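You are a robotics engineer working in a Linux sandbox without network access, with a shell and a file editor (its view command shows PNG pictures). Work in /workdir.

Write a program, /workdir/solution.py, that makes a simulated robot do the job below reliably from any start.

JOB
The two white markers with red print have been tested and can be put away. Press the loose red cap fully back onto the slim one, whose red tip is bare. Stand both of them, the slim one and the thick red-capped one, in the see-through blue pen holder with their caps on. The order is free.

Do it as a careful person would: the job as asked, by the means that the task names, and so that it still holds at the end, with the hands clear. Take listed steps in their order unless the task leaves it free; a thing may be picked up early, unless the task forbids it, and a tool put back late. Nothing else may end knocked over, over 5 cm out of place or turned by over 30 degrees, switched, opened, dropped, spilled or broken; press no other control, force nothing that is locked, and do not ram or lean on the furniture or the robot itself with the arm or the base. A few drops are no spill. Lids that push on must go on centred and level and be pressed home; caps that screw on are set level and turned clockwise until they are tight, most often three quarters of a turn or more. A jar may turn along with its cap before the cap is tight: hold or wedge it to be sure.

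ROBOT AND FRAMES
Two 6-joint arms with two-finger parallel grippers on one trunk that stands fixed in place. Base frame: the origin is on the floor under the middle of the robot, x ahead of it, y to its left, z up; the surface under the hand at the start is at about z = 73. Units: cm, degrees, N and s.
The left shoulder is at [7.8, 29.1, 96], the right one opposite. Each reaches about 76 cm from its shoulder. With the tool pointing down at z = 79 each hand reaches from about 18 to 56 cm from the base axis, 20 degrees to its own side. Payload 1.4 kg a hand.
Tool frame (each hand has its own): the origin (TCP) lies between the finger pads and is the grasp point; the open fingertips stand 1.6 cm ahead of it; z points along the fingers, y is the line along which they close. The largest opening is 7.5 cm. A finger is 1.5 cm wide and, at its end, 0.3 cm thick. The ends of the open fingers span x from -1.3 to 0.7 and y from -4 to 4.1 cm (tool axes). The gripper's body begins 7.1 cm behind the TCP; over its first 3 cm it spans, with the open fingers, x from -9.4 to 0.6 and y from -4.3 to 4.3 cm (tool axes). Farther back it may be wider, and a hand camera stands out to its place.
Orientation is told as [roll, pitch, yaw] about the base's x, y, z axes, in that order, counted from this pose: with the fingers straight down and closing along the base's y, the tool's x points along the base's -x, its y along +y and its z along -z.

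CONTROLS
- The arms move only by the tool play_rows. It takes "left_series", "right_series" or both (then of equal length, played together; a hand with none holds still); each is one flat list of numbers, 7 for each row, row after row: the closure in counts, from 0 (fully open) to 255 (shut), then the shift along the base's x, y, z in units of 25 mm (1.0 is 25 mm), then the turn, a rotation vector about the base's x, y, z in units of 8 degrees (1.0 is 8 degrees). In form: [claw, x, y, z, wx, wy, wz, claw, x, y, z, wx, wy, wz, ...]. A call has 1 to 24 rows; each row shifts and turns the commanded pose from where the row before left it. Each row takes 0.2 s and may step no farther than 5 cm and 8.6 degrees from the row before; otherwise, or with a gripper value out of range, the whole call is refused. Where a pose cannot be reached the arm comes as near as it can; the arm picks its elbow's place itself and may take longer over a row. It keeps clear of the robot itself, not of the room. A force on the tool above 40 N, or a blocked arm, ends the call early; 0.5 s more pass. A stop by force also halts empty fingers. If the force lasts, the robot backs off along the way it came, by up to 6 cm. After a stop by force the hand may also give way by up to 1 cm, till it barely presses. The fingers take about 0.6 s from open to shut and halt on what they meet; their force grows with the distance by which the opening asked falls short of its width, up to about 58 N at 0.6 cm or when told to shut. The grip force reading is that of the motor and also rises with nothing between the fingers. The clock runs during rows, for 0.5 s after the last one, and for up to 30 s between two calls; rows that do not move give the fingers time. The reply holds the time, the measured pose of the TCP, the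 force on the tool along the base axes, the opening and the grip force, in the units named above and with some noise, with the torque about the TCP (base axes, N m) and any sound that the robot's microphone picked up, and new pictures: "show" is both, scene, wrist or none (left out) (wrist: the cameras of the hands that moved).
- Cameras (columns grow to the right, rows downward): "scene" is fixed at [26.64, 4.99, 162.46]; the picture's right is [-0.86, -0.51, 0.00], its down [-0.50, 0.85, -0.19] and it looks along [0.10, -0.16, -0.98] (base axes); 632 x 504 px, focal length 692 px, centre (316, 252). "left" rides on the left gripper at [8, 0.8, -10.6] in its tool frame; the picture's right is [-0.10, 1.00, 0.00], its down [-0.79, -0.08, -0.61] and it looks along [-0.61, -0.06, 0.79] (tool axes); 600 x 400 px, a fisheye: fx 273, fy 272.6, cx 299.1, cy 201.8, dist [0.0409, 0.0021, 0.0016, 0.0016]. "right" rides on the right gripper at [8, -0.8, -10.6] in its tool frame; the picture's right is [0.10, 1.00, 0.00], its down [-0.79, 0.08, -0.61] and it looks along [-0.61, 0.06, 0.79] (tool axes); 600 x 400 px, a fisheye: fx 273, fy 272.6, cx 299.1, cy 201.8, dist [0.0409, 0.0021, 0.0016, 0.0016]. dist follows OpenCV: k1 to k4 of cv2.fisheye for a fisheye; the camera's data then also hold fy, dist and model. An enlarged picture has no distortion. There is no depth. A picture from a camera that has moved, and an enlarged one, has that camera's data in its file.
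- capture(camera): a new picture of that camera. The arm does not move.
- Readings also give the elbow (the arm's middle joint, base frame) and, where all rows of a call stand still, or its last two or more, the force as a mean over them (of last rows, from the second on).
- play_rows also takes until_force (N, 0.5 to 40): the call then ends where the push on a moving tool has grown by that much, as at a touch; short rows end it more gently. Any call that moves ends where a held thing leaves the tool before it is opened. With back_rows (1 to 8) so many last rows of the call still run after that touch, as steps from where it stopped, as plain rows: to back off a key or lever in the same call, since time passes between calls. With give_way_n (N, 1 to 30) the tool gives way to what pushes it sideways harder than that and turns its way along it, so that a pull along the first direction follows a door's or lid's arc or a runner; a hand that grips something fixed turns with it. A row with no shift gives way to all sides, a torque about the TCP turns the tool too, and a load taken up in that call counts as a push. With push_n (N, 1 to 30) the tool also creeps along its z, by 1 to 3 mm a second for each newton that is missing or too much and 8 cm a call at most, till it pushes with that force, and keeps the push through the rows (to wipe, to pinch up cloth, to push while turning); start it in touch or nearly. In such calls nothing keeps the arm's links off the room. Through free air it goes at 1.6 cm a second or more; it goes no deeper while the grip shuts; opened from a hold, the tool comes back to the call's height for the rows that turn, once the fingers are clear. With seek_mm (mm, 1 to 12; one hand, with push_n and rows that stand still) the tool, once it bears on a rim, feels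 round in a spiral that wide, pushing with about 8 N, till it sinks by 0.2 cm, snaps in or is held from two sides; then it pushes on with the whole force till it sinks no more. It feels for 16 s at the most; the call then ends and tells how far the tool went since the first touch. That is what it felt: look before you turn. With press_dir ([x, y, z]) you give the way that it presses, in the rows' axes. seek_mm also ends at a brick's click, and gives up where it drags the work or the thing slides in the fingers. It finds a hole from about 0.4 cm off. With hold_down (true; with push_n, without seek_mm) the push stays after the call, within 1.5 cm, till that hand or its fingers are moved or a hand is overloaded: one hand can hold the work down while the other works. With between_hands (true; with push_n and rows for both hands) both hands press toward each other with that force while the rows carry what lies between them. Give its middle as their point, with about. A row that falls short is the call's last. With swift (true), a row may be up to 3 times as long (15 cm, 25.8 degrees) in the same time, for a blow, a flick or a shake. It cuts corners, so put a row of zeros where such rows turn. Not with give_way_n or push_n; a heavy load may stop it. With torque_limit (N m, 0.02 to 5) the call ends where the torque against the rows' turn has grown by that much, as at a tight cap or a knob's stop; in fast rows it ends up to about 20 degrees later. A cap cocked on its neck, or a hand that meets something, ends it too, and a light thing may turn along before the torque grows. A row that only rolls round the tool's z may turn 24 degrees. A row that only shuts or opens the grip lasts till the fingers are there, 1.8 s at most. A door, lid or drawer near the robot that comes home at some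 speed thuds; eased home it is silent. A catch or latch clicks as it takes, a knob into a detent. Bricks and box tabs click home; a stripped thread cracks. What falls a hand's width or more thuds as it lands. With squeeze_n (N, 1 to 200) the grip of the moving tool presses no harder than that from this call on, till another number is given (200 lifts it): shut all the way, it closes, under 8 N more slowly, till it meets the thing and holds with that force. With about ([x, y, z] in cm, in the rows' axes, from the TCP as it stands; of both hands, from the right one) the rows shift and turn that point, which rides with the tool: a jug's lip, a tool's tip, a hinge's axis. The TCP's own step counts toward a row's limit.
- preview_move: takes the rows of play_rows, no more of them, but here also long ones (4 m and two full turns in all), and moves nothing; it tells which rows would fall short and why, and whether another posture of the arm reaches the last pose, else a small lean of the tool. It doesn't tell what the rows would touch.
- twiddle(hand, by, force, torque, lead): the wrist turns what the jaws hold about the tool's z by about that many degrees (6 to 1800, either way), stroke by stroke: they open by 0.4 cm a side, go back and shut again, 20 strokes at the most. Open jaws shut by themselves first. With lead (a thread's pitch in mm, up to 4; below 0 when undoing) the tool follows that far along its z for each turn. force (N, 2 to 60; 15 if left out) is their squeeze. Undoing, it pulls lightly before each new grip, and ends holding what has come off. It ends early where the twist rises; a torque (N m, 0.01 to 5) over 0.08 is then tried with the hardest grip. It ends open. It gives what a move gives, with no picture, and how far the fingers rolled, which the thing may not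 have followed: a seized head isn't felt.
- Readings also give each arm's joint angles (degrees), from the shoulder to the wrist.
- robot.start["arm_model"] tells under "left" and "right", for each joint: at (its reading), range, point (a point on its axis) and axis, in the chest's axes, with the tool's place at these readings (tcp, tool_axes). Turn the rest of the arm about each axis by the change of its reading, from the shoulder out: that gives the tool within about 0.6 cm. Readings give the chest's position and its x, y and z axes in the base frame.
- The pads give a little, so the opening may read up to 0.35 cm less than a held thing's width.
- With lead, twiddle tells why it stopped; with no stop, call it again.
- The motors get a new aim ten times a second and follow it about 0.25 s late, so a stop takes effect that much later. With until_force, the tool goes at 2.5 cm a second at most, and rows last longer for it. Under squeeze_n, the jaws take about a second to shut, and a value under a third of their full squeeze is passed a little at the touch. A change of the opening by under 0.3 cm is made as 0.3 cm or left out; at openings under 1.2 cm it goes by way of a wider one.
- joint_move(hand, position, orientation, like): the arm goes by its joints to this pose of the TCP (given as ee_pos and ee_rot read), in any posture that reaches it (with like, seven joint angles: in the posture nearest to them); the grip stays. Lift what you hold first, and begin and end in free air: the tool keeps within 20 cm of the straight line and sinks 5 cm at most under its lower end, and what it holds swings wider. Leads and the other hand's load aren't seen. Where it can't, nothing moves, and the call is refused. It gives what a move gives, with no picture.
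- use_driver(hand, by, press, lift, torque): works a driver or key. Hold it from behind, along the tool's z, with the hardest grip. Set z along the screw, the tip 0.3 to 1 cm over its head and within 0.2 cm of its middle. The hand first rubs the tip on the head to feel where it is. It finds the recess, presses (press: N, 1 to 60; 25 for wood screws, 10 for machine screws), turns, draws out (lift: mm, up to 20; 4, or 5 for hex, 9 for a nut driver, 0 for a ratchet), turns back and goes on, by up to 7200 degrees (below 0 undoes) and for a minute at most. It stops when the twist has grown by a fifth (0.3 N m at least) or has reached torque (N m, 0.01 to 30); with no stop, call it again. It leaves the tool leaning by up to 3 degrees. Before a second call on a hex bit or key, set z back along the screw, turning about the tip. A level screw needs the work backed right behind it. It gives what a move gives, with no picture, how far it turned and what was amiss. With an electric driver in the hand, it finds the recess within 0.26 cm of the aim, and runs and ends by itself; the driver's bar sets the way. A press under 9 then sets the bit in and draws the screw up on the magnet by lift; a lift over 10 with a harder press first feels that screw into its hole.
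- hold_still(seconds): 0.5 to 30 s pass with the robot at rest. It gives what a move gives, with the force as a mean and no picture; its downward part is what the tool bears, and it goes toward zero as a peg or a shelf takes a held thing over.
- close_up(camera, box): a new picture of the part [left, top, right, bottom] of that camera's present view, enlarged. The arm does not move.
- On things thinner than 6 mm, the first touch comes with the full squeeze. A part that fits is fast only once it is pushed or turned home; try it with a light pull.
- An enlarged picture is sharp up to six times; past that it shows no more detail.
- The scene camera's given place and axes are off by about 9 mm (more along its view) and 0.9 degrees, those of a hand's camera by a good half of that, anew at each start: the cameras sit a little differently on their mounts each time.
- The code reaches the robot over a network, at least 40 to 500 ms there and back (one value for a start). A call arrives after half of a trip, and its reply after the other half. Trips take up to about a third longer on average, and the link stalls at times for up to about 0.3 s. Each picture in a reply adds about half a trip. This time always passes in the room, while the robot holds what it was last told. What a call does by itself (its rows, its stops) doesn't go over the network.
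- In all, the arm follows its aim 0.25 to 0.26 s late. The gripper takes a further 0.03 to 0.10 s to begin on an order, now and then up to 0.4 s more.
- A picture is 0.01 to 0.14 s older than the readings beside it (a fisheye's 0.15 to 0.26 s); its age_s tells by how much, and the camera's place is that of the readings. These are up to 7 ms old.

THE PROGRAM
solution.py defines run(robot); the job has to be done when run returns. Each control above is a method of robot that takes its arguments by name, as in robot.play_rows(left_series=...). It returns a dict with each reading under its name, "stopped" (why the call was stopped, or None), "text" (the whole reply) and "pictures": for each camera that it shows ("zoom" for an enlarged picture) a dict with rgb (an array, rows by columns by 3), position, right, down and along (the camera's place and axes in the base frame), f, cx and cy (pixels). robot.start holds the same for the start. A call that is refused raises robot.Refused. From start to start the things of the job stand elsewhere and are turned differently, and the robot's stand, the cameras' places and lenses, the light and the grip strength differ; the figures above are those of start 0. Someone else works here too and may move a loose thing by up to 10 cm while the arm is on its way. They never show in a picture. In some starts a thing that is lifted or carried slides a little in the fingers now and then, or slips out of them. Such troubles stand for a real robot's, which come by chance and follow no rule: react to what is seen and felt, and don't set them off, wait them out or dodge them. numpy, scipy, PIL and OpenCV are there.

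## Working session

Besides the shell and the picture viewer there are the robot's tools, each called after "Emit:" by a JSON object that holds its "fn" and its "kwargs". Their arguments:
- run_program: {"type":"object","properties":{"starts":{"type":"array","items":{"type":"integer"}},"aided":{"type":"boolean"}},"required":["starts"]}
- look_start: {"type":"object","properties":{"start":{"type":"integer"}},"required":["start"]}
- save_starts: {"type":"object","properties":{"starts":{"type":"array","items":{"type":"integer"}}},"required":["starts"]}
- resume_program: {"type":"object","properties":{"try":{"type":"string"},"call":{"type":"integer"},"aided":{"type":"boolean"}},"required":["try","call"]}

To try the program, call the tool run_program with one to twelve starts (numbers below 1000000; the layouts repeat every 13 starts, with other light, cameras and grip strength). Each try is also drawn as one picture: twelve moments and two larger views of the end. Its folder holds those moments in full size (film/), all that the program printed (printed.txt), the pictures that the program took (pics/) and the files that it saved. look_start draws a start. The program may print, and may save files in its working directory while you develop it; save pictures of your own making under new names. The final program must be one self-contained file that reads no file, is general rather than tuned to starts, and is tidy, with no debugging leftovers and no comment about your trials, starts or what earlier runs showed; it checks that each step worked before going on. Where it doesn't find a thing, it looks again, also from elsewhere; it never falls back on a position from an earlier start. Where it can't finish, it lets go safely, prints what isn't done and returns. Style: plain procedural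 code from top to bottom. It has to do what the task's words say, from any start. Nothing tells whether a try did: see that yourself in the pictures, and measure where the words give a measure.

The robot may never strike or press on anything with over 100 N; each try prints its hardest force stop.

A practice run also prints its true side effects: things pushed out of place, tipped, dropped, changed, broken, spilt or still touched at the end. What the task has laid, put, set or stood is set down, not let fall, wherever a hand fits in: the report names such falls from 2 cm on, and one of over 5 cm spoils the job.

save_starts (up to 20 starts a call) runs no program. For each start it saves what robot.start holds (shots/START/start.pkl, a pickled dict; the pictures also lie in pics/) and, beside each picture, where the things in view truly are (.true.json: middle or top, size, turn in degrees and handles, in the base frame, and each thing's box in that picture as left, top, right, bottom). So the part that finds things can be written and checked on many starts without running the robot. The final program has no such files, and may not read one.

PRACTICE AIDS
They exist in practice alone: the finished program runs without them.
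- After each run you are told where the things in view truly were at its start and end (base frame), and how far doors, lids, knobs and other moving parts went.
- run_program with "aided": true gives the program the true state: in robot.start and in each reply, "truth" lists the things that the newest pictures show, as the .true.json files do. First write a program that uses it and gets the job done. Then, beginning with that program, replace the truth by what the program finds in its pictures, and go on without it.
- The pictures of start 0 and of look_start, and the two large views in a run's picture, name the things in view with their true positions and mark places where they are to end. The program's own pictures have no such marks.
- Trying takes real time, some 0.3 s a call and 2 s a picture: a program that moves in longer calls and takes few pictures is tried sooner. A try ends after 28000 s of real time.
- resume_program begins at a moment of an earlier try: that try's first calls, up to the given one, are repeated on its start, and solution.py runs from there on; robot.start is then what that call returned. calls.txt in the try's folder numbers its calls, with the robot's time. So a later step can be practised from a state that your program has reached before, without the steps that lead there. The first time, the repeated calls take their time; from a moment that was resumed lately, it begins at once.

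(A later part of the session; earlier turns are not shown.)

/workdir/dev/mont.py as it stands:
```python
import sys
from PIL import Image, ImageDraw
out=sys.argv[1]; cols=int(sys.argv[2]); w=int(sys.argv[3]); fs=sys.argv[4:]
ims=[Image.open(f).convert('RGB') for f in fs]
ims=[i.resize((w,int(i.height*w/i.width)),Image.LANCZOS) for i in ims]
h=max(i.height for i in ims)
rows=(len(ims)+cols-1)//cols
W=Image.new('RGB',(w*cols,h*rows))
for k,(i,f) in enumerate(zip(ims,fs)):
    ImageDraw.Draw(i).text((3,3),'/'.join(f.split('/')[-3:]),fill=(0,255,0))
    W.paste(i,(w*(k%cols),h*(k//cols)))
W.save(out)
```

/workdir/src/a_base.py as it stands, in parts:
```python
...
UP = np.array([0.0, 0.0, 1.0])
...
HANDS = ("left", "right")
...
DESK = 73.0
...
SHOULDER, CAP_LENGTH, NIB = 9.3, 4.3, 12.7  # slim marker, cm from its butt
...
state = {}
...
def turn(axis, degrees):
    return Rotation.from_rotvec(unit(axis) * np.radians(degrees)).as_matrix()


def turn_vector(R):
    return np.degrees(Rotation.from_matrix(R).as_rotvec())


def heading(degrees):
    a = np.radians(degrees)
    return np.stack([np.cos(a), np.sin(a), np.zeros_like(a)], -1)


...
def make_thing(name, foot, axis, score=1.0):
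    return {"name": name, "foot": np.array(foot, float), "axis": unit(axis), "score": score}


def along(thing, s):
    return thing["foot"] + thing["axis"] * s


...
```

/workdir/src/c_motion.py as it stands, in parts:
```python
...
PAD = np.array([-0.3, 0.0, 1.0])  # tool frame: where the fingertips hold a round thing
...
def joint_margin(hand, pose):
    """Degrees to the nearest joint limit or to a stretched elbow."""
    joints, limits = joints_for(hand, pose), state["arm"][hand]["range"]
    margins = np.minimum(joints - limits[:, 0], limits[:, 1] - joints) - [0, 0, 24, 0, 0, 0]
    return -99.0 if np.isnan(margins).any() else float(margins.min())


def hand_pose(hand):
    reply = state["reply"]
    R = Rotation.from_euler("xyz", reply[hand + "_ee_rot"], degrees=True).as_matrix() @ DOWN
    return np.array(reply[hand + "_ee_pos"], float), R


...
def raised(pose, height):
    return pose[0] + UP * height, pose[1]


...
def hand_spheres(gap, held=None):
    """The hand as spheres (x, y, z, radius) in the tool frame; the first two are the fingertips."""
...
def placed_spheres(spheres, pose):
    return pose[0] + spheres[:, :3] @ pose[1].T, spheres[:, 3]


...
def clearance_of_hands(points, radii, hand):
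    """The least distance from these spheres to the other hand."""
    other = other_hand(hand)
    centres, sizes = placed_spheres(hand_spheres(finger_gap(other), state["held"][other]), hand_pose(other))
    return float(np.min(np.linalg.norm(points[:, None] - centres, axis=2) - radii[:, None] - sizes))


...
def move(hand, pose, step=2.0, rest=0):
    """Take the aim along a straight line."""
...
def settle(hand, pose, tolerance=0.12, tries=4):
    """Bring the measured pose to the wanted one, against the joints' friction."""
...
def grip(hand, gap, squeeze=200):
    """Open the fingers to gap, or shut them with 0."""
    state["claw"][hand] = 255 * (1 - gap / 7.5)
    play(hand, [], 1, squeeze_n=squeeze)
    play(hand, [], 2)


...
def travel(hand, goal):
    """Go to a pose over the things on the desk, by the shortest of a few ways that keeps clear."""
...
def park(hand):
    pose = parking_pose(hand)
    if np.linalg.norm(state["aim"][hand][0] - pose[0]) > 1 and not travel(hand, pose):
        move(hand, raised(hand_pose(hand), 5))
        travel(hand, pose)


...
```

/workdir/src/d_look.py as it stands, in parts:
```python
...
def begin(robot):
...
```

```bash
cd /workdir && ls runs/005_start3 runs/005_start3/pics && cat runs/005_start3/printed.txt | cut -c1-260
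```

```text
runs/005_start3:
calls.txt
film
film.png
fit_001_bare.jpg
fit_002_held.jpg
fit_003_cap.jpg
fit_004_heldcap.jpg
fit_005_alignleft.jpg
fit_006_alignright.jpg
pics
printed.txt
solution.py
state.pkl

runs/005_start3/pics:
000_left.json
000_left.png
000_right.json
000_right.png
000_scene.json
000_scene.png
004_scene.json
004_scene.png
005_zoom.json
005_zoom.png
006_left.json
006_left.png
007_right.json
007_right.png
012_right.json
012_right.png
019_right.json
019_right.png
031_right.json
031_right.png
038_left.json
038_left.png
041_zoom.json
041_zoom.png
050_zoom.json
050_zoom.png
070_scene.json
070_scene.png
071_left.json
071_left.png
072_zoom.json
072_zoom.png
073_right.json
073_right.png
074_zoom.json
074_zoom.png
[0] travel left [30. 40. 99.] rows 13 spare 9.69
[3] travel right [ 30. -40.  99.] rows 12 spare 15.92
[12] travel right [ 40.   -13.54  80.43] rows 18 spare 0.3
[22] bare mid [ 39.97 -11.06  73.71] axis [-0.01 -1.   -0.04] score 0.77
[24]     right [ 40.27 -13.21  75.89] lag [ 0.14 -0.2   0.26] [ 0.01 -0.27  0.07] F [-0.8 -0.3  2. ] gap 3.36
[25]     right [ 40.41 -13.12  75.74] lag [ 0.28 -0.11  0.51] [ 0.11 -0.63  0.09] F [ 0.3 -0.4  1.7] gap 3.36
[26]     right [ 40.39 -13.11  75.18] lag [ 0.26 -0.1   0.35] [ 0.11 -0.54  0.14] F [ 0.6 -0.4  3.1] gap 3.36
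[27]     right [ 40.25 -13.03  74.79] lag [ 0.37 -0.08  0.36] [ 0.12 -0.63  0.19] F [ 0.2 -0.7  2.5] gap 3.34
[28]     right [ 40.25 -13.02  74.77] lag [ 0.55 -0.09  0.74] [ 0.11 -0.63  0.09] F [ 3.3 -0.7  4.6] gap 3.36
[30]     right [ 40.25 -13.02  74.75] lag [ 0.55 -0.09  1.12] [ 0.11 -0.63  0.09] F [ 1.5 -1.8  7.4] gap 3.36
[30] 0.31
[31]     right [ 39.35 -13.07  74.7 ] lag [-0.35 -0.14  1.07] [ 0.51  1.18 -0.44] F [ 0.5 -1.6  7.1] gap 1.14
[32]     right [ 39.35 -13.07  74.7 ] lag [-0.35 -0.14  1.07] [ 0.51  1.18 -0.44] F [ 0.2 -1.8  7.7] gap 1.14
[34] held {'name': 'bare', 'foot': array([-7.21,  0.  ,  4.29]), 'axis': array([ 0.92,  0.  , -0.4 ]), 'score': 0.7711544074336487} {'name': 'bare', 'foot': array([-7.64,  0.05,  4.68]), 'axis': array([ 0.91,  0.  , -0.41]), 'score': 0.5007795076910038}
[34] travel right [ 30. -40.  99.] rows 18 spare 0.51
[42] travel left [29.29 -2.89 83.54] rows 21 spare 0.4
[50] cap mid [29.76 -3.76 76.26] axis [-0.07  0.04  1.  ] score 0.85
[52]     left [29.1  -3.28 78.68] lag [-0.05  0.16  0.08] [-0.43  0.28 -0.17] F [-2.8  5.4  1.9] gap 4.01
[53] TEXT ["left hand out of reach, approached as far as the arm can: row 1 (row 1: the arm would meet the robot's body; short by 0.3 cm and 0.0 degrees)"]
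[53]     left [29.12 -3.34 78.61] lag [-0.07  0.47  1.05] [ 0.09  0.49 -0.  ] F [-0.9  2.7  1.3] gap 4.01
[54] TEXT ["left hand out of reach, approached as far as the arm can: row 1 (row 1: the arm would meet the robot's body; short by 0.5 cm and 0.0 degrees)"]
[54]     left [29.12 -3.35 78.61] lag [-0.09  0.77  2.02] [0.6  0.71 0.17] F [-1.1  3.6  0.2] gap 4.01
[56]     left [29.29 -3.73 78.66] lag [0.08 0.39 2.07] [0.18 0.48 0.13] F [-0.8  0.3  1.5] gap 1.27
[57]     left [29.29 -3.73 78.67] lag [0.08 0.39 2.08] [0.18 0.48 0.13] F [-0.3  1.4  1.5] gap 1.27
[59] held {'name': 'cap', 'foot': array([ 0.97, -0.02,  4.5 ]), 'axis': array([-0.27,  0.03, -0.96]), 'score': 0.8511960315724264} {'name': 'cap', 'foot': array([0.91, 0.21, 4.7 ]), 'axis': array([-0.19,  0.07, -0.98]), 'score': 0.5641015359358481}
[59] travel left [30. 40. 99.] rows 21 spare 0.3
[65] [18.92 58.55 93.53 59.81 28.66 54.61] [ 51.77  38.02  66.43  76.97 101.5   77.31]
[65] travel right [31.62 -3.99 84.89] rows 19 spare 0.3
[71]     right [31.66 -4.14 84.57] lag [ 0.07 -0.26  0.08] [-0.51 -0.45  0.31] F [-1.9  0.2  2. ] gap 1.12
[72]     right [31.72 -4.03 84.26] lag [ 0.16 -0.25  0.17] [-0.38 -0.62  0.25] F [-1.1 -0.1  1.5] gap 1.12
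[73]     right [31.67 -4.02 83.89] lag [ 0.17 -0.26  0.2 ] [-0.49 -0.64  0.24] F [-0.1  0.   0.3] gap 1.12
[74]     right [31.61 -3.97 83.47] lag [ 0.14 -0.23  0.18] [-0.46 -0.68  0.25] F [-3.  -1.   2.3] gap 1.12
[75]     right [31.56 -3.99 83.06] lag [ 0.09 -0.24  0.17] [-0.51 -0.45  0.31] F [-1.6 -1.4  1.6] gap 1.12
[76]     right [31.54 -3.99 82.7 ] lag [ 0.03 -0.24  0.21] [-0.54 -0.58  0.32] F [-1.5 -0.8  2.3] gap 1.12
[77]     right [31.47 -3.96 82.24] lag [-0.08 -0.21  0.15] [-0.65 -0.25  0.35] F [-1.7 -1.   2.6] gap 1.12
[78]     right [31.53 -3.96 81.87] lag [-0.11 -0.2   0.18] [-0.64 -0.09  0.33] F [-2.4 -1.2  1.5] gap 1.12
[79]     right [31.72 -3.87 81.7 ] lag [ 0.03 -0.09  0.41] [-0.33 -0.17  0.08] F [-2.7  1.2  1.4] gap 1.12
[80]     right [31.76 -3.77 81.66] lag [0.07 0.01 0.77] [ 0.11  0.24 -0.14] F [-3.  -0.9  3.9] gap 1.12
[80] -0.23
[80] travel left [31.24 -3.48 95.96] rows 20 spare 0.77
[85] TEXT ['left hand out of reach, approached as far as the arm can: row 18 (row 18: joint 4 at its end (1 is at the shoulder); short by 2.0 cm and 1.0 degrees)']
[85]     left [33.66  1.27 98.95] lag [2.42 4.75 2.99] [-2.11  1.1  -0.45] F [-4.   4.2 -0.9] gap 1.27
[86]     left [33.95  1.21 94.52] lag [2.71 4.69 2.56] [-1.36  1.35 -0.32] F [ 1.8 -1.9  2.1] gap 1.27
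[88] TEXT ['left hand out of reach, approached as far as the arm can: row 6 (row 6: the arm would meet the other arm; short by 0.6 cm and 0.0 degrees)']
[88]     left [31.44 -2.63 92.59] lag [2.92 5.53 3.19] [-1.64  1.31 -0.37] F [-3.5  5.4 -0.4] gap 1.27
[88] bare mid [31.16 -2.75 79.13] axis [ 0. -0.  1.] score 0.50 cap mid [31.21 -2.17 89.98] axis [-0.  0.  1.] score 0.56
[88] TRUTH red ink slim permanent marker [31.1, -3.2, 79.4] yaw 82.0 tilt 1
[88] TRUTH slim permanent marker cap [31.6, -1.6, 89.3] yaw -145.0 tilt 7
[88] bare mid [29.68 -2.62 79.05] axis [ 0.01 -0.17  0.99] score 0.16 cap mid [31.13 -2.17 89.81] axis [-0.1  -0.05  0.99] score 0.65
[88] bare mid [30.91 -1.91 78.7 ] axis [ 0.01 -0.1   1.  ] score 0.31 cap mid [32.4  -2.81 90.47] axis [ 0.15 -0.1   0.98] score 0.76
```

```bash
cd /workdir && python dev/mont.py dev/a.png 3 600 runs/005_start3/fit_00*.jpg && python dev/mont.py dev/b.png 3 620 runs/005_start3/pics/004_scene.png runs/005_start3/pics/005_zoom.png runs/005_start3/pics/070_scene.png runs/005_start3/pics/071_left.png runs/005_start3/pics/073_right.png runs/005_start3/pics/006_left.png
```

```text
(no output)
```

View /workdir/dev/a.png

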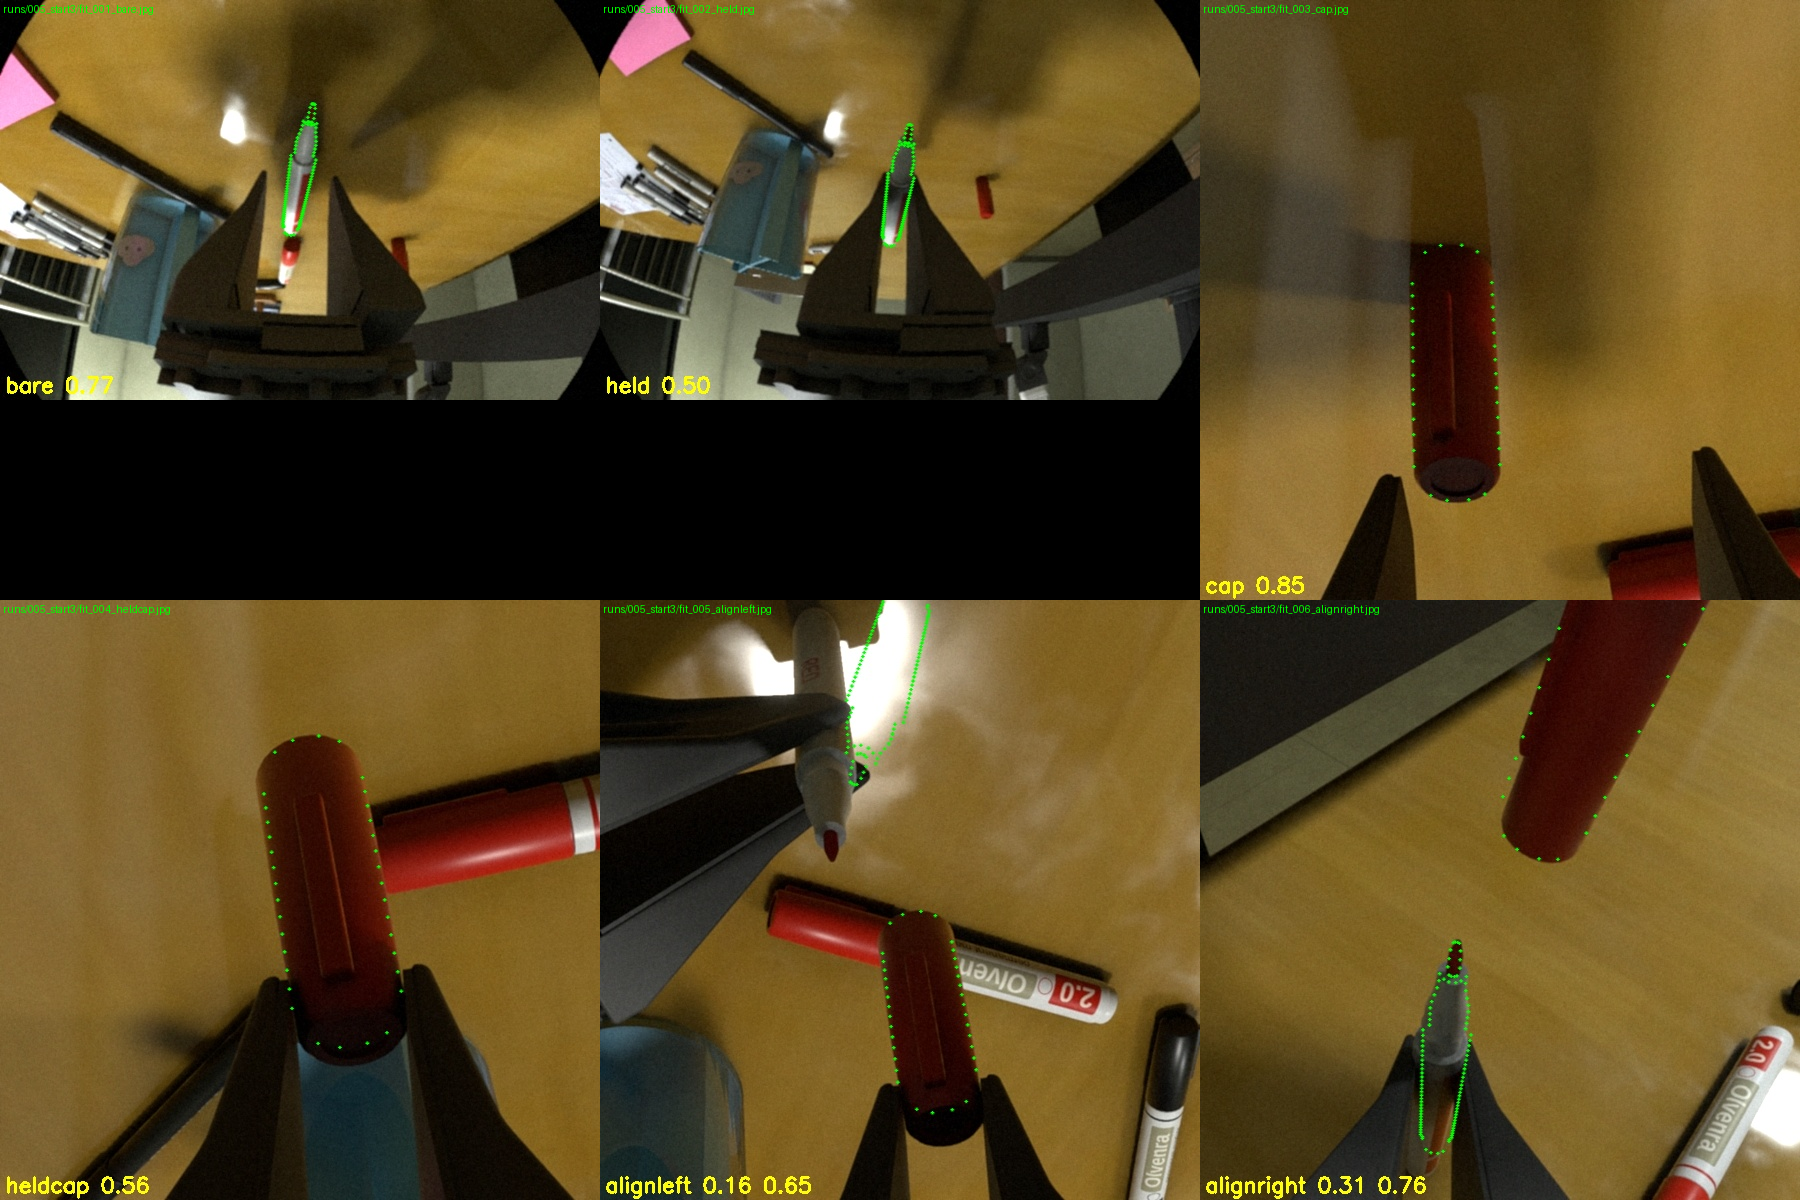

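View /workdir/dev/b.png

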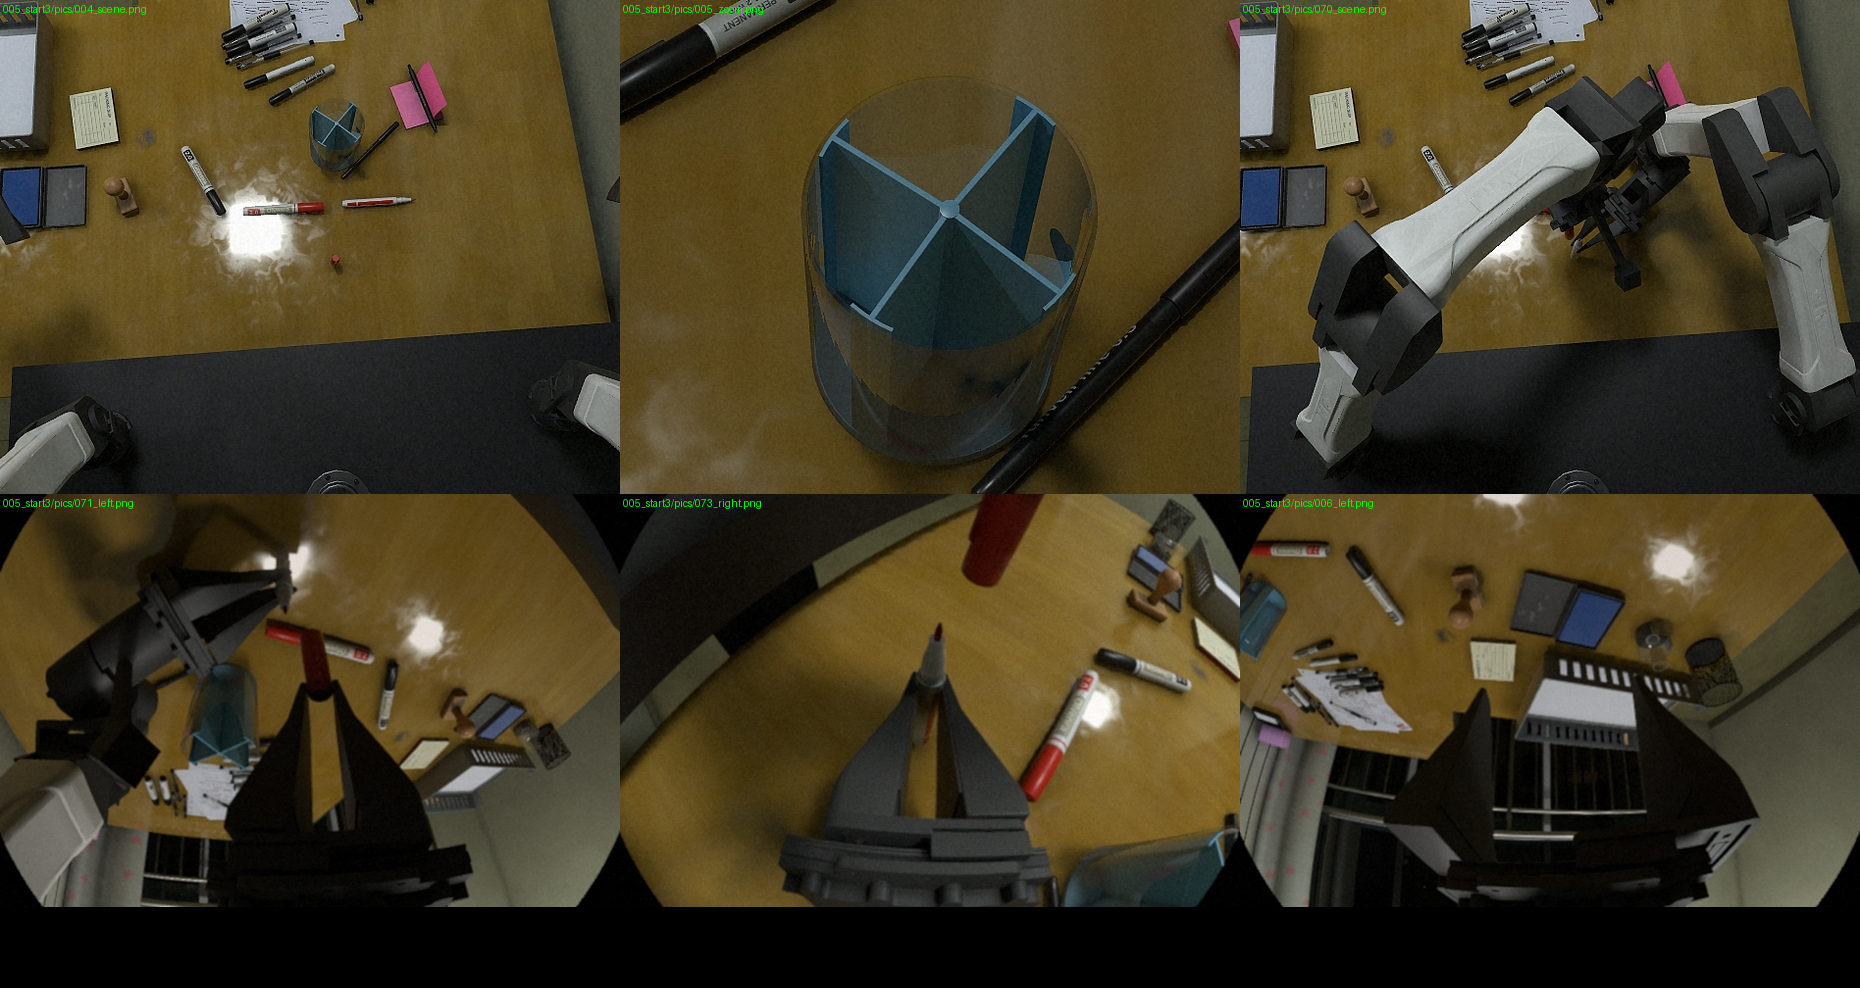

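View /workdir/runs/005_start3/film.png

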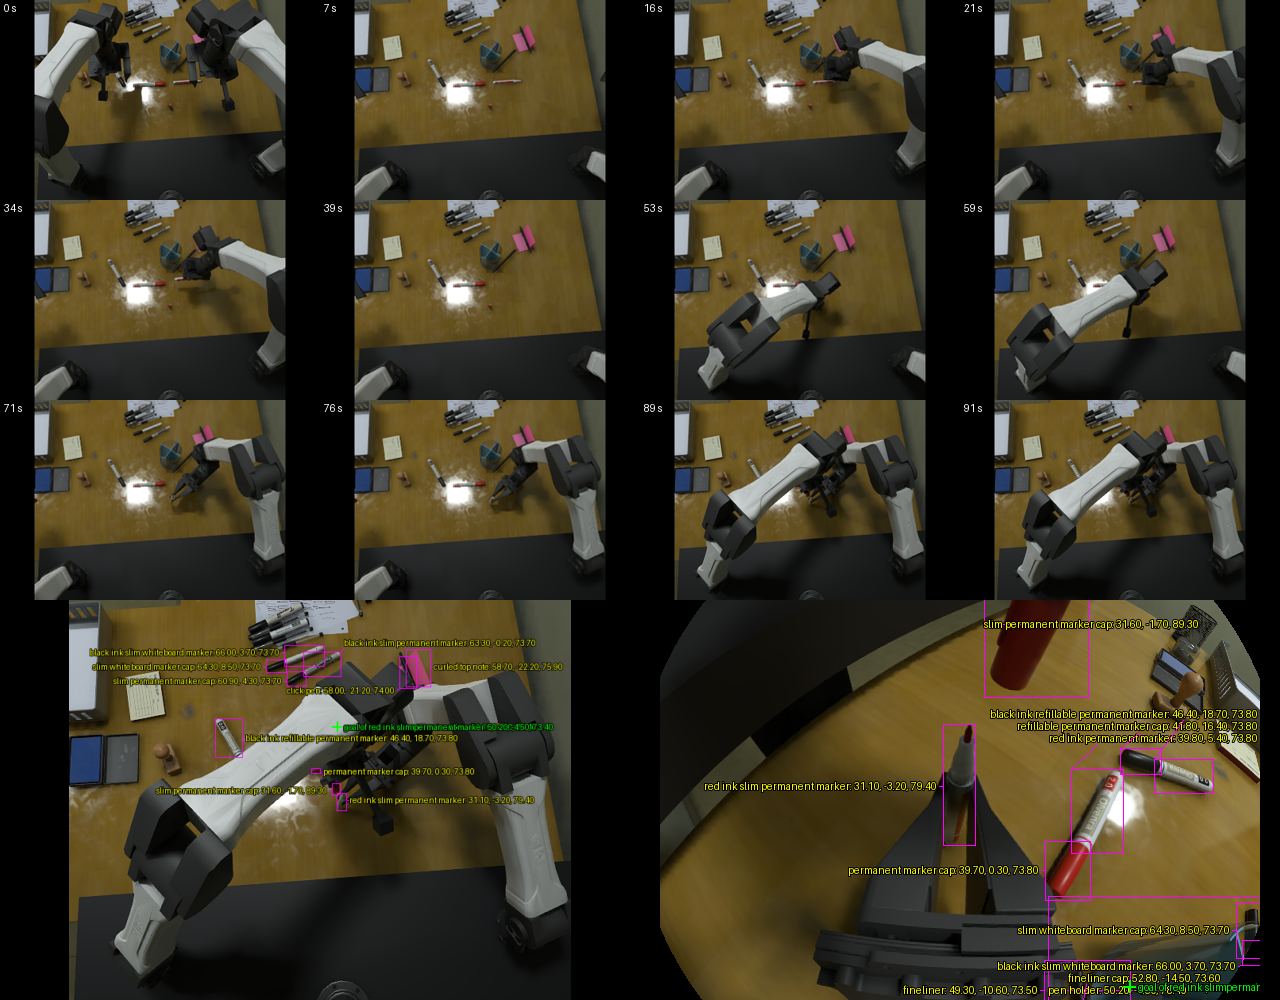

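```bash
cd /workdir && cat > dev/e4.py <<'EOF'
def holding_pose(thing, s, toward, lean, roll=0.0):
    c, n = np.cos(np.radians(lean)), np.sin(np.radians(lean))
    x, z = toward * c - UP * n, -UP * c - toward * n
    R = turn(toward, roll) @ np.c_[x, np.cross(z, x), z]
    return along(thing, s) - R @ PAD, R
def stand_pose(foot, s, lean, az):
    c, n = np.cos(np.radians(lean)), np.sin(np.radians(lean))
    x, z = UP * c + heading(az) * n, heading(az) * c - UP * n
    R = np.c_[x, np.cross(z, x), z]
    return foot + UP * s - R @ PAD, R
def prev(hand, poses):
    rows, (p0, R0) = [], state["aim"][hand]
    for p, R in poses:
        rows += [state["claw"][hand], *((p - p0) / 2.5), *(turn_vector(R @ R0.T) / 8)]
        p0, R0 = p, R
    try:
        return state["robot"].preview_move(**{hand + "_series": [float(v) for v in rows]})
    except state["robot"].Refused as e:
        return {"text": "REFUSED " + str(e)}
def run(robot):
    begin(robot)
    print(robot.start["arm_model"])
    for h in HANDS: park(h)
    grip("left", 1.27); grip("right", 1.14)
    cap = make_thing("cap", [0, 0, 0], UP)
    first = True
    for x in (22, 26, 30, 34):
        for az in (0., 45., 90.):
            for beta in (0, 20):
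                c = dict(cap, foot=np.array([x, -3, DESK]))
                g = holding_pose(c, 2.7, heading(az + 180), beta)
                r = prev("left", [raised(g, 14 - i) for i in range(16)])
                if first: print({k: v for k, v in r.items() if k != "text"})
                first = False
                print("BODY", x, az, beta, g[0], joint_margin("left", g), "|", r["text"][:420].replace("\n", " / "))
    spot = np.array([33, -3, DESK + 2])
    for lean, azr in [(25, 125.), (15, 125.), (5, 125.), (15, 90.)]:
        pr = stand_pose(spot, 7.6, lean, azr)
        travel("right", raised(pr, 3)); move("right", pr); settle("right", pr)
        print("RIGHT", lean, azr, hand_pose("right")[0], joint_margin("right", pr))
        for az in np.arange(-100., 161, 20):
            for beta in (15,):
                c = dict(cap, foot=spot + UP * SHOULDER)
                g = holding_pose(c, 2.7, heading(az + 180), beta)
                m = joint_margin("left", g)
                if m < 0:
                    print("ARM", lean, azr, az, beta, "margin", m); continue
                mid = (g[0] + [-2, 14, 9], g[1])
                r = prev("left", [mid] + [raised(g, 9 - i) for i in range(13)])
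                pts, rad = placed_spheres(hand_spheres(1.27), g)
                print("ARM", lean, azr, az, beta, "margin", round(m), "clear", round(clearance_of_hands(pts, rad, "left"), 1), "|", r["text"][:420].replace("\n", " / "))
        move("right", raised(pr, 4))
EOF
cat src/a_base.py src/dbg.py src/b_vision.py src/c_motion.py src/d_look.py dev/e4.py > solution.py; python -c "import solution"
```

```text
(no output)
```

Emit:
{"fn": "run_program", "kwargs": {"starts": [2]}}

```text
start 2: the program ran to its end; ended at 42 s after 84 calls; force stops 0; side effects: none; picture: runs/006_start2/film.png
truly, at the start (base frame, cm): red ink permanent marker middle [39.8, 10.4, 73.8], turned 179.0 degrees; pen holder top [48.6, -3.0, 73.4], turned 45.0 degrees; red ink slim permanent marker middle [40.0, -6.6, 73.6], turned 180.0 degrees; slim permanent marker cap middle [29.9, 2.0, 75.1], turned 180.0 degrees; pen holder middle [48.6, -3.0, 78.4], turned 45.0 degrees; refillable permanent marker cap middle [41.8, 21.4, 73.8], turned 117.0 degrees; permanent marker cap middle [39.7, 5.3, 73.8], turned 179.0 degrees; fineliner middle [51.1, -8.6, 73.5], turned -106.0 degrees; black ink refillable permanent marker middle [46.4, 23.7, 73.8], turned 117.0 degrees; fineliner cap middle [56.2, -10.0, 73.6], turned -106.0 degrees; curled top note middle [58.7, -17.2, 75.9], its own corners [[63.0, -16.7, 79.0], [54.7, -18.8, 79.0], [54.8, -19.6, 73.6], [63.2, -17.5, 73.6]], 36% lying open; rubber stamp middle [44.0, 37.0, 76.9], turned -160.0 degrees; click pen middle [58.0, -16.2, 74.0], turned 104.0 degrees; sticky note pad middle [58.2, -15.2, 73.3], turned -166.0 degrees; slim permanent marker cap middle [60.9, 9.3, 73.7], turned 28.0 degrees;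 slim whiteboard marker cap middle [64.3, 13.5, 73.7], turned 20.0 degrees
truly, at the end (base frame, cm): red ink permanent marker middle [39.8, 10.4, 73.8], turned 179.0 degrees; pen holder top [48.6, -3.0, 73.4], turned 45.0 degrees; red ink slim permanent marker middle [40.0, -6.6, 73.6], turned 180.0 degrees; slim permanent marker cap middle [29.9, 2.0, 75.1], turned 180.0 degrees; pen holder middle [48.6, -3.0, 78.4], turned 45.0 degrees; permanent marker cap middle [39.7, 5.3, 73.8], turned 179.0 degrees; rubber stamp middle [44.0, 37.0, 76.9], turned -160.0 degrees; fineliner middle [51.1, -8.6, 73.5], turned -106.0 degrees; ink pad middle [45.0, 51.0, 73.8], turned 180.0 degrees; refillable permanent marker cap middle [41.8, 21.4, 73.8], turned 117.0 degrees; fineliner cap middle [56.2, -10.0, 73.6], turned -106.0 degrees; black ink refillable permanent marker middle [46.4, 23.7, 73.8], turned 117.0 degrees; curled top note middle [58.7, -17.2, 75.9], its own corners [[63.0, -16.7, 79.0], [54.7, -18.8, 79.0], [54.8, -19.6, 73.6], [63.2, -17.5, 73.6]], 36% lying open; sticky note pad middle [58.2, -15.2, 73.3], turned -166.0 degrees; click pen middle [58.0, -16.2, 74.0], turned 104.0 degrees; marker refill pot middle [45.0, 66.0, 76.5], turned -120.0 degrees
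 row 8, 9, 10, 11, 12, 13, 14 (row 8: the arm would meet the other arm; short by 0.4 cm and 0.0 degrees; no clear posture reaches the last pose from here; it does with the tool turned by [-14.0, -5.0, -4.0] degrees about the base axes)
ARM 5 125.0 40.0 15 margin 22 clear 2.0 | left hand would fall short: row 8, 9, 10, 11, 12, 13, 14 (row 8: the arm would meet the other arm; short by 1.2 cm and 0.0 degrees; no clear posture reaches the last pose from here; it does with the tool turned by [-11.0, -9.0, -4.0] degrees about the base axes)
ARM 5 125.0 60.0 15 margin 6 clear 1.9 | left hand would fall short: row 2, 3, 7, 8, 9, 10, 11, 12, 13, 14 (row 2: joint 4 at its end (1 is at the shoulder); short by 2.5 cm and 0.0 degrees; no clear posture reaches the last pose from here; it does with the tool turned by [-7.0, -13.0, -4.0] degrees about the base axes)
ARM 5 125.0 80.0 15 margin -14.306079751939336
ARM 5 125.0 100.0 15 margin -33.934196430807646
ARM 5 125.0 120.0 15 margin -53.14686334774538
ARM 5 125.0 140.0 15 margin -51.78824761855833
ARM 5 125.0 160.0 15 margin -32.55158633581331
[31] travel right [33.   -3.89 86.15] rows 28 spare 0.3
[38] TEXT ['right hand out of reach, approached as far as the arm can: row 1 (row 1: joint 6 at its end (1 is at the shoulder); short by 0.6 cm and 0.0 degrees)']
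[40] TEXT ['right hand out of reach, approached as far as the arm can: row 1 (row 1: joint 6 at its end (1 is at the shoulder); short by 0.5 cm and 1.0 degrees)']
RIGHT 15 90.0 [31.84 -6.22 87.91] -23.854466950648373
ARM 15 90.0 -100.0 15 margin 35 clear 0.9 | every row is in reach
ARM 15 90.0 -80.0 15 margin 39 clear 0.6 | every row is in reach
ARM 15 90.0 -60.0 15 margin 41 clear 0.5 | every row is in reach
ARM 15 90.0 -40.0 15 margin 41 clear 1.2 | every row is in reach
ARM 15 90.0 -20.0 15 margin 39 clear 1.0 | every row is in reach
ARM 15 90.0 0.0 15 margin 34 clear 1.0 | every row is in reach
ARM 15 90.0 20.0 15 margin 28 clear 0.9 | every row is in reach
ARM 15 90.0 40.0 15 margin 22 clear 1.0 | every row is in reach
ARM 15 90.0 60.0 15 margin 6 clear 0.6 | left hand would fall short: row 2, 3 (row 2: joint 4 at its end (1 is at the shoulder); short by 2.5 cm and 0.0 degrees; another posture of the arm reaches the last pose)
ARM 15 90.0 80.0 15 margin -14.306079751939336
ARM 15 90.0 100.0 15 margin -33.934196430807646
ARM 15 90.0 120.0 15 margin -53.14686334774538
ARM 15 90.0 140.0 15 margin -51.78824761855833
ARM 15 90.0 160.0 15 margin -32.55158633581331
```

```bash
cd /workdir && cut -c1-330 runs/006_start2/printed.txt | sed 's/would fall short//; s/(1 is at the shoulder)//; s/the arm would meet//; s/no clear posture reaches the last pose from here//' | head -100; head -c 3000 runs/006_start2/printed.txt
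```

```text
{'left': {'at': [28.45, 11.39, 0.0, 90.34, 78.43, 89.68, 28.44], 'range': [[-148.0, 173.0], [-88.0, 118.0], [0.0, 0.0], [2.0, 175.0], [-88.0, 88.0], [2.0, 178.0], [-118.0, 118.0]], 'point': [[6.0, 30.0, -4.09], [7.76, 29.05, 0.0], [7.76, 29.05, 0.0], [12.34, 26.56, 25.88], [34.5, 14.55, 26.78], [37.96, 12.68, 19.37], [34.47, 14.
[0] travel left [30. 40. 99.] rows 11 spare 9.47
[3] travel right [ 30. -40.  99.] rows 14 spare 14.73
{'stopped': None, 'every row is in reach': '', 'pictures': {}}
BODY 22 0.0 0 [21.7 -3.  76.7] 48.57970394903661 | every row is in reach
BODY 22 0.0 20 [21.38 -3.   76.54] 37.02380733605628 | left hand : row 13, 14, 15, 16 (row 13:  the robot's body; short by 0.5 cm and 0.0 degrees; ; it does with the tool turned by [0.0, 30.0, 0.0] degrees about the base axes)
BODY 22 45.0 0 [21.79 -3.21 76.7 ] 15.119248565472816 | every row is in reach
BODY 22 45.0 20 [21.56 -3.44 76.54] 4.432925670434216 | left hand : row 13, 14, 15, 16 (row 13:  the robot's body; short by 0.5 cm and 0.0 degrees; ; it does with the tool turned by [-21.0, 21.0, 0.0] degrees about the base axes)
BODY 22 90.0 0 [22.  -3.3 76.7] -33.031426639839395 | left hand : row 1, 2, 3, 4, 5, 6, 7, 8, 9, 10, 11, 12, 13, 14, 15, 16 (row 1: joint 6 at its end ; short by 12.0 cm and 19.0 degrees; )
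BODY 22 90.0 20 [22.   -3.62 76.54] -38.86058637057653 | left hand : row 1, 2, 3, 4, 5, 6, 7, 8, 9, 10, 11, 12, 13, 14, 15, 16 (row 1: joint 6 at its end ; short by 15.1 cm and 23.0 degrees; )
BODY 26 0.0 0 [25.7 -3.  76.7] 46.658514913290894 | every row is in reach
BODY 26 0.0 20 [25.38 -3.   76.54] 41.36267677399506 | left hand : row 13, 14, 15, 16 (row 13:  the robot's body; short by 0.5 cm and 0.0 degrees; ; it does with the tool turned by [-20.0, 21.0, -7.0] degrees about the base axes)
BODY 26 45.0 0 [25.79 -3.21 76.7 ] 20.25888765165287 | every row is in reach
BODY 26 45.0 20 [25.56 -3.44 76.54] 10.101792756885203 | left hand : row 13, 14, 15, 16 (row 13:  the robot's body; short by 0.4 cm and 0.0 degrees; ; it does with the tool turned by [-11.0, 11.0, 0.0] degrees about the base axes)
BODY 26 90.0 0 [26.  -3.3 76.7] -27.31532637992467 | left hand : row 1, 2, 3, 4, 5, 6, 7, 8, 9, 10, 11, 12, 13, 14, 15, 16 (row 1: joint 6 at its end ; short by 10.4 cm and 17.0 degrees; )
BODY 26 90.0 20 [26.   -3.62 76.54] -33.88790793201781 | left hand : row 1, 2, 3, 4, 5, 6, 7, 8, 9, 10, 11, 12, 13, 14, 15, 16 (row 1: joint 6 at its end ; short by 13.5 cm and 22.0 degrees; )
BODY 30 0.0 0 [29.7 -3.  76.7] 42.512123899088834 | every row is in reach
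BODY 30 0.0 20 [29.38 -3.   76.54] 46.99143355243069 | left hand : row 14, 15, 16 (row 14:  the robot's body; short by 0.8 cm and 0.0 degrees; ; it does with the tool turned by [-10.0, 11.0, -4.0] degrees about the base axes)
BODY 30 45.0 0 [29.79 -3.21 76.7 ] 24.782656389643023 | every row is in reach
BODY 30 45.0 20 [29.56 -3.44 76.54] 15.286687968288547 | every row is in reach
BODY 30 90.0 0 [30.  -3.3 76.7] -22.290951496114474 | left hand : row 1, 2, 3, 4, 5, 6, 7, 8, 9, 10, 11, 12, 13, 14, 15, 16 (row 1: joint 6 at its end ; short by 8.7 cm and 15.0 degrees; )
BODY 30 90.0 20 [30.   -3.62 76.54] -29.33630928671684 | left hand : row 1, 2, 3, 4, 5, 6, 7, 8, 9, 10, 11, 12, 13, 14, 15, 16 (row 1: joint 6 at its end ; short by 12.1 cm and 20.0 degrees; )
BODY 34 0.0 0 [33.7 -3.  76.7] 37.35701152301395 | every row is in reach
BODY 34 0.0 20 [33.38 -3.   76.54] 53.955504505349296 | every row is in reach
BODY 34 45.0 0 [33.79 -3.21 76.7 ] 28.74795661360743 | every row is in reach
BODY 34 45.0 20 [33.56 -3.44 76.54] 19.973103780487662 | every row is in reach
BODY 34 90.0 0 [34.  -3.3 76.7] -17.904083917643817 | left hand : row 1, 2, 3, 4, 5, 6, 7, 8, 9, 10, 11, 12, 13, 14, 15, 16 (row 1: joint 6 at its end ; short by 7.4 cm and 12.0 degrees; )
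BODY 34 90.0 20 [34.   -3.62 76.54] -25.204722805511352 | left hand : row 1, 2, 3, 4, 5, 6, 7, 8, 9, 10, 11, 12, 13, 14, 15, 16 (row 1: joint 6 at its end ; short by 10.8 cm and 17.0 degrees; )
[10] travel right [33.45 -3.64 86.29] rows 18 spare 0.3
RIGHT 25 125.0 [33.51 -3.64 83.27] 23.250597761249324
ARM 25 125.0 -100.0 15 margin 35 clear -0.6 | every row is in reach
ARM 25 125.0 -80.0 15 margin 39 clear -2.0 | every row is in reach
ARM 25 125.0 -60.0 15 margin 41 clear -1.5 | every row is in reach
ARM 25 125.0 -40.0 15 margin 41 clear -2.1 | every row is in reach
ARM 25 125.0 -20.0 15 margin 39 clear -1.3 | every row is in reach
ARM 25 125.0 0.0 15 margin 34 clear 0.1 | every row is in reach
ARM 25 125.0 20.0 15 margin 28 clear 0.8 | every row is in reach
ARM 25 125.0 40.0 15 margin 22 clear 0.9 | every row is in reach
ARM 25 125.0 60.0 15 margin 6 clear 0.2 | left hand : row 2, 3 (row 2: joint 4 at its end ; short by 2.5 cm and 0.0 degrees; another posture of the arm reaches the last pose)
ARM 25 125.0 80.0 15 margin -14.306079751939336
ARM 25 125.0 100.0 15 margin -33.934196430807646
ARM 25 125.0 120.0 15 margin -53.14686334774538
ARM 25 125.0 140.0 15 margin -51.78824761855833
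ARM 25 125.0 160.0 15 margin -32.55158633581331
[21] travel right [33.51 -3.73 86.15] rows 5 spare 0.3
RIGHT 15 125.0 [33.5  -3.69 83.09] 8.131245918719685
ARM 15 125.0 -100.0 15 margin 35 clear 1.5 | every row is in reach
ARM 15 125.0 -80.0 15 margin 39 clear 0.3 | every row is in reach
ARM 15 125.0 -60.0 15 margin 41 clear 0.6 | every row is in reach
ARM 15 125.0 -40.0 15 margin 41 clear 0.2 | every row is in reach
ARM 15 125.0 -20.0 15 margin 39 clear 0.7 | left hand : row 11, 12, 13, 14 (row 11:  the other arm; short by 1.2 cm and 0.0 degrees; another posture of the arm reaches the last pose)
ARM 15 125.0 0.0 15 margin 34 clear 2.3 | left hand : row 9, 10, 11, 12, 13, 14 (row 9:  the other arm; short by 0.4 cm and 0.0 degrees; ; it does with the tool turned by [-14.0, 0.0, -4.0] degrees about the base axes)
ARM 15 125.0 20.0 15 margin 28 clear 3.1 | left hand : row 8, 9, 10, 11, 12, 13, 14 (row 8:  the other arm; short by 0.5 cm and 0.0 degrees; ; it does with the tool turned by [-14.0, -5.0, -4.0] degrees about the base axes)
ARM 15 125.0 40.0 15 margin 22 clear 3.1 | left hand : row 7, 8, 9, 10, 11, 12, 13, 14 (row 7:  the other arm; short by 0.5 cm and 0.0 degrees; ; it does with the tool turned by [-11.0, -9.0, -4.0] degrees about the base axes)
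ARM 15 125.0 60.0 15 margin 6 clear 2.5 | left hand : row 2, 3, 6, 7, 8, 9, 10, 11, 12, 13, 14 (row 2: joint 4 at its end ; short by 2.5 cm and 0.0 degrees; ; it does with the tool turned by [-7.0, -13.0, -4.0] degrees about the base axes)
ARM 15 125.0 80.0 15 margin -14.306079751939336
ARM 15 125.0 100.0 15 margin -33.934196430807646
ARM 15 125.0 120.0 15 margin -53.14686334774538
ARM 15 125.0 140.0 15 margin -51.78824761855833
ARM 15 125.0 160.0 15 margin -32.55158633581331
[26] travel right [33.56 -3.79 85.99] rows 6 spare 0.3
[27] TEXT ['right hand out of reach, approached as far as the arm can: row 3 (row 3: joint 4 at its end ; short by 0.4 cm and 2.0 degrees)']
[29] TEXT ['right hand out of reach, approached as far as the arm can: row 2 (row 2: joint 4 at its end ; short by 0.7 cm and 3.0 degrees)']
RIGHT 5 125.0 [33.25 -3.64 84.27] -17.545342521820658
ARM 5 125.0 -100.0 15 margin 35 clear 1.7 | every row is in reach
ARM 5 125.0 -80.0 15 margin 39 clear 0.6 | every row is in reach
ARM 5 125.0 -60.0 15 margin 41 clear 1.1 | every row is in reach
ARM 5 125.0 -40.0 15 margin 41 clear 0.6 | left hand : row 12, 13, 14 (row 12:  the other arm; short by 1.1 cm and 0.0 degrees; ; it does with the tool turned by [-11.0, 9.0, -4.0] degrees about the base axes)
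ARM 5 125.0 -20.0 15 margin 39 clear 1.2 | left hand : row 10, 11, 12, 13, 14 (row 10:  the other arm; short by 0.4 cm and 0.0 degrees; ; it does with the tool turned by [-14.0, 5.0, -4.0] degrees about the base axes)
ARM 5 125.0 0.0 15 margin 34 clear 2.0 | left hand : row 10, 11, 12, 13, 14 (row 10:  the other arm; short by 1.3 cm and 0.0 degrees; ; it does with the tool turned by [-14.0, 0.0, -4.0] degrees about the base axes)
ARM 5 125.0 20.0 15 margin 28 clear 2.0 | left hand : row 8, 9, 10, 11, 12, 13, 14 (row 8:  the other arm; short by 0.4 cm and 0.0 degrees; ; it does with the tool turned by [-14.0, -5.0, -4.0] degrees about the base axes)
ARM 5 125.0 40.0 15 margin 22 clear 2.0 | left hand : row 8, 9, 10, 11, 12, 13, 14 (row 8:  the other arm; short by 1.2 cm and 0.0 degrees; ; it does with the tool turned by [-11.0, -9.0, -4.0] degrees about the base axes)
ARM 5 125.0 60.0 15 margin 6 clear 1.9 | left hand : row 2, 3, 7, 8, 9, 10, 11, 12, 13, 14 (row 2: joint 4 at its end ; short by 2.5 cm and 0.0 degrees; ; it does with the tool turned by [-7.0, -13.0, -4.0] degrees about the base axes)
ARM 5 125.0 80.0 15 margin -14.306079751939336
ARM 5 125.0 100.0 15 margin -33.934196430807646
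ARM 5 125.0 120.0 15 margin -53.14686334774538
ARM 5 125.0 140.0 15 margin -51.78824761855833
ARM 5 125.0 160.0 15 margin -32.55158633581331
[31] travel right [33.   -3.89 86.15] rows 28 spare 0.3
[38] TEXT ['right hand out of reach, approached as far as the arm can: row 1 (row 1: joint 6 at its end ; short by 0.6 cm and 0.0 degrees)']
[40] TEXT ['right hand out of reach, approached as far as the arm can: row 1 (row 1: joint 6 at its end ; short by 0.5 cm and 1.0 degrees)']
RIGHT 15 90.0 [31.84 -6.22 87.91] -23.854466950648373
ARM 15 90.0 -100.0 15 margin 35 clear 0.9 | every row is in reach
ARM 15 90.0 -80.0 15 margin 39 clear 0.6 | every row is in reach
ARM 15 90.0 -60.0 15 margin 41 clear 0.5 | every row is in reach
ARM 15 90.0 -40.0 15 margin 41 clear 1.2 | every row is in reach
ARM 15 90.0 -20.0 15 margin 39 clear 1.0 | every row is in reach
ARM 15 90.0 0.0 15 margin 34 clear 1.0 | every row is in reach
ARM 15 90.0 20.0 15 margin 28 clear 0.9 | every row is in reach
ARM 15 90.0 40.0 15 margin 22 clear 1.0 | every row is in reach
ARM 15 90.0 60.0 15 margin 6 clear 0.6 | left hand : row 2, 3 (row 2: joint 4 at its end ; short by 2.5 cm and 0.0 degrees; another posture of the arm reaches the last pose)
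ARM 15 90.0 80.0 15 margin -14.306079751939336
ARM 15 90.0 100.0 15 margin -33.934196430807646
ARM 15 90.0 120.0 15 margin -53.14686334774538
ARM 15 90.0 140.0 15 margin -51.78824761855833
ARM 15 90.0 160.0 15 margin -32.55158633581331
{'left': {'at': [28.45, 11.39, 0.0, 90.34, 78.43, 89.68, 28.44], 'range': [[-148.0, 173.0], [-88.0, 118.0], [0.0, 0.0], [2.0, 175.0], [-88.0, 88.0], [2.0, 178.0], [-118.0, 118.0]], 'point': [[6.0, 30.0, -4.09], [7.76, 29.05, 0.0], [7.76, 29.05, 0.0], [12.34, 26.56, 25.88], [34.5, 14.55, 26.78], [37.96, 12.68, 19.37], [34.47, 14.55, 15.85]], 'axis': [[0.0, 0.0, -1.0], [0.4764, 0.8792, 0.0], [0.0, 0.0, 0.0], [0.4764, 0.8792, 0.0], [0.4764, 0.8792, 0.0], [0.8792, -0.4764, -0.0027], [0.005, 0.0036, 1.0]], 'slides': [False, False, False, False, False, False, False], 'tcp': [30.0, 14.51, 2.77], 'tool_axes': [[-1.0, 0.0002, 0.005], [0.0002, 1.0, -0.0036], [-0.005, -0.0036, -1.0]]}, 'right': {'at': [32.77, 18.61, 0.0, 82.68, 78.44, 89.51, 32.65], 'range': [[-148.0, 173.0], [-88.0, 118.0], [0.0, 0.0], [2.0, 175.0], [-88.0, 88.0], [2.0, 178.0], [-118.0, 118.0]], 'point': [[6.0, -30.0, -4.09], [7.68, -28.92, 0.0], [7.68, -28.92, 0.0], [14.76, -24.36, 25.02], [35.95, -10.71, 26.11], [39.31, -8.56, 18.73], [35.98, -10.66, 15.18]], 'axis': [[0.0, 0.0, 1.0], [-0.5413, 0.8408, 0.0], [0.0, 0.0, 0.0], [-0.5413, 0.8408, 0.0], [-0.5413, 0.8408, 0.0], [-0.8408, -0.5413, -0.0048], [-0.0006, 0.0097, -1.0]], 'slides': [False, False, False, False, False, False, False], 'tcp': [31.57, -10.55, 2.08], 'tool_axes': [[-1.0, -0.0021, 0.0006], [-0.0021, 1.0, 0.0097], [-0.0006, 0.0097, -1.0]]}}
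[0] travel left [30. 40. 99.] rows 11 spare 9.47
[3] travel right [ 30. -40.  99.] rows 14 spare 14.73
{'stopped': None, 'every row is in reach': '', 'pictures': {}}
BODY 22 0.0 0 [21.7 -3.  76.7] 48.57970394903661 | every row is in reach
BODY 22 0.0 20 [21.38 -3.   76.54] 37.02380733605628 | left hand would fall short: row 13, 14, 15, 16 (row 13: the arm would meet the robot's body; short by 0.5 cm and 0.0 degrees; no clear posture reaches the last pose from here; it does with the tool turned by [0.0, 30.0, 0.0] degrees about the base axes)
BODY 22 45.0 0 [21.79 -3.21 76.7 ] 15.119248565472816 | every row is in reach
BODY 22 45.0 20 [21.56 -3.44 76.54] 4.432925670434216 | left hand would fall short: row 13, 14, 15, 16 (row 13: the arm would meet the robot's body; short by 0.5 cm and 0.0 degrees; no clear posture reaches the last pose from here; it does with the tool turned by [-21.0, 21.0, 0.0] degrees about the base axes)
BODY 22 90.0 0 [22.  -3.3 76.7] -33.031426639839395 | left hand would fall short: row 1, 2, 3, 4, 5, 6, 7, 8, 9, 10, 11, 12, 13, 14, 15, 16 (row 1: joint 6 at its end (1 is at the shoulder); short by 12.0 cm and 19.0 degrees; no clear posture reaches the last pose from here)
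BODY 22 90.0 20 [22.   -3.62 76.54] -38.86058637057653 | left hand would fall short: row 1, 2, 3, 4, 5, 6, 7, 8, 9, 10, 11, 12, 13, 14, 15, 16 (row 1: joint 6 at its end (1 is at the shoulder); short by 15.1 cm and 23.0 degrees; no clear posture reaches the last pose from here)
BODY 26 0.0 0 [25.7 -3.  76.7] 46.658514913290894 | every row is in reach
BODY 26 0.0 20 [25.38 -3.   76.54] 41.3626767739
```

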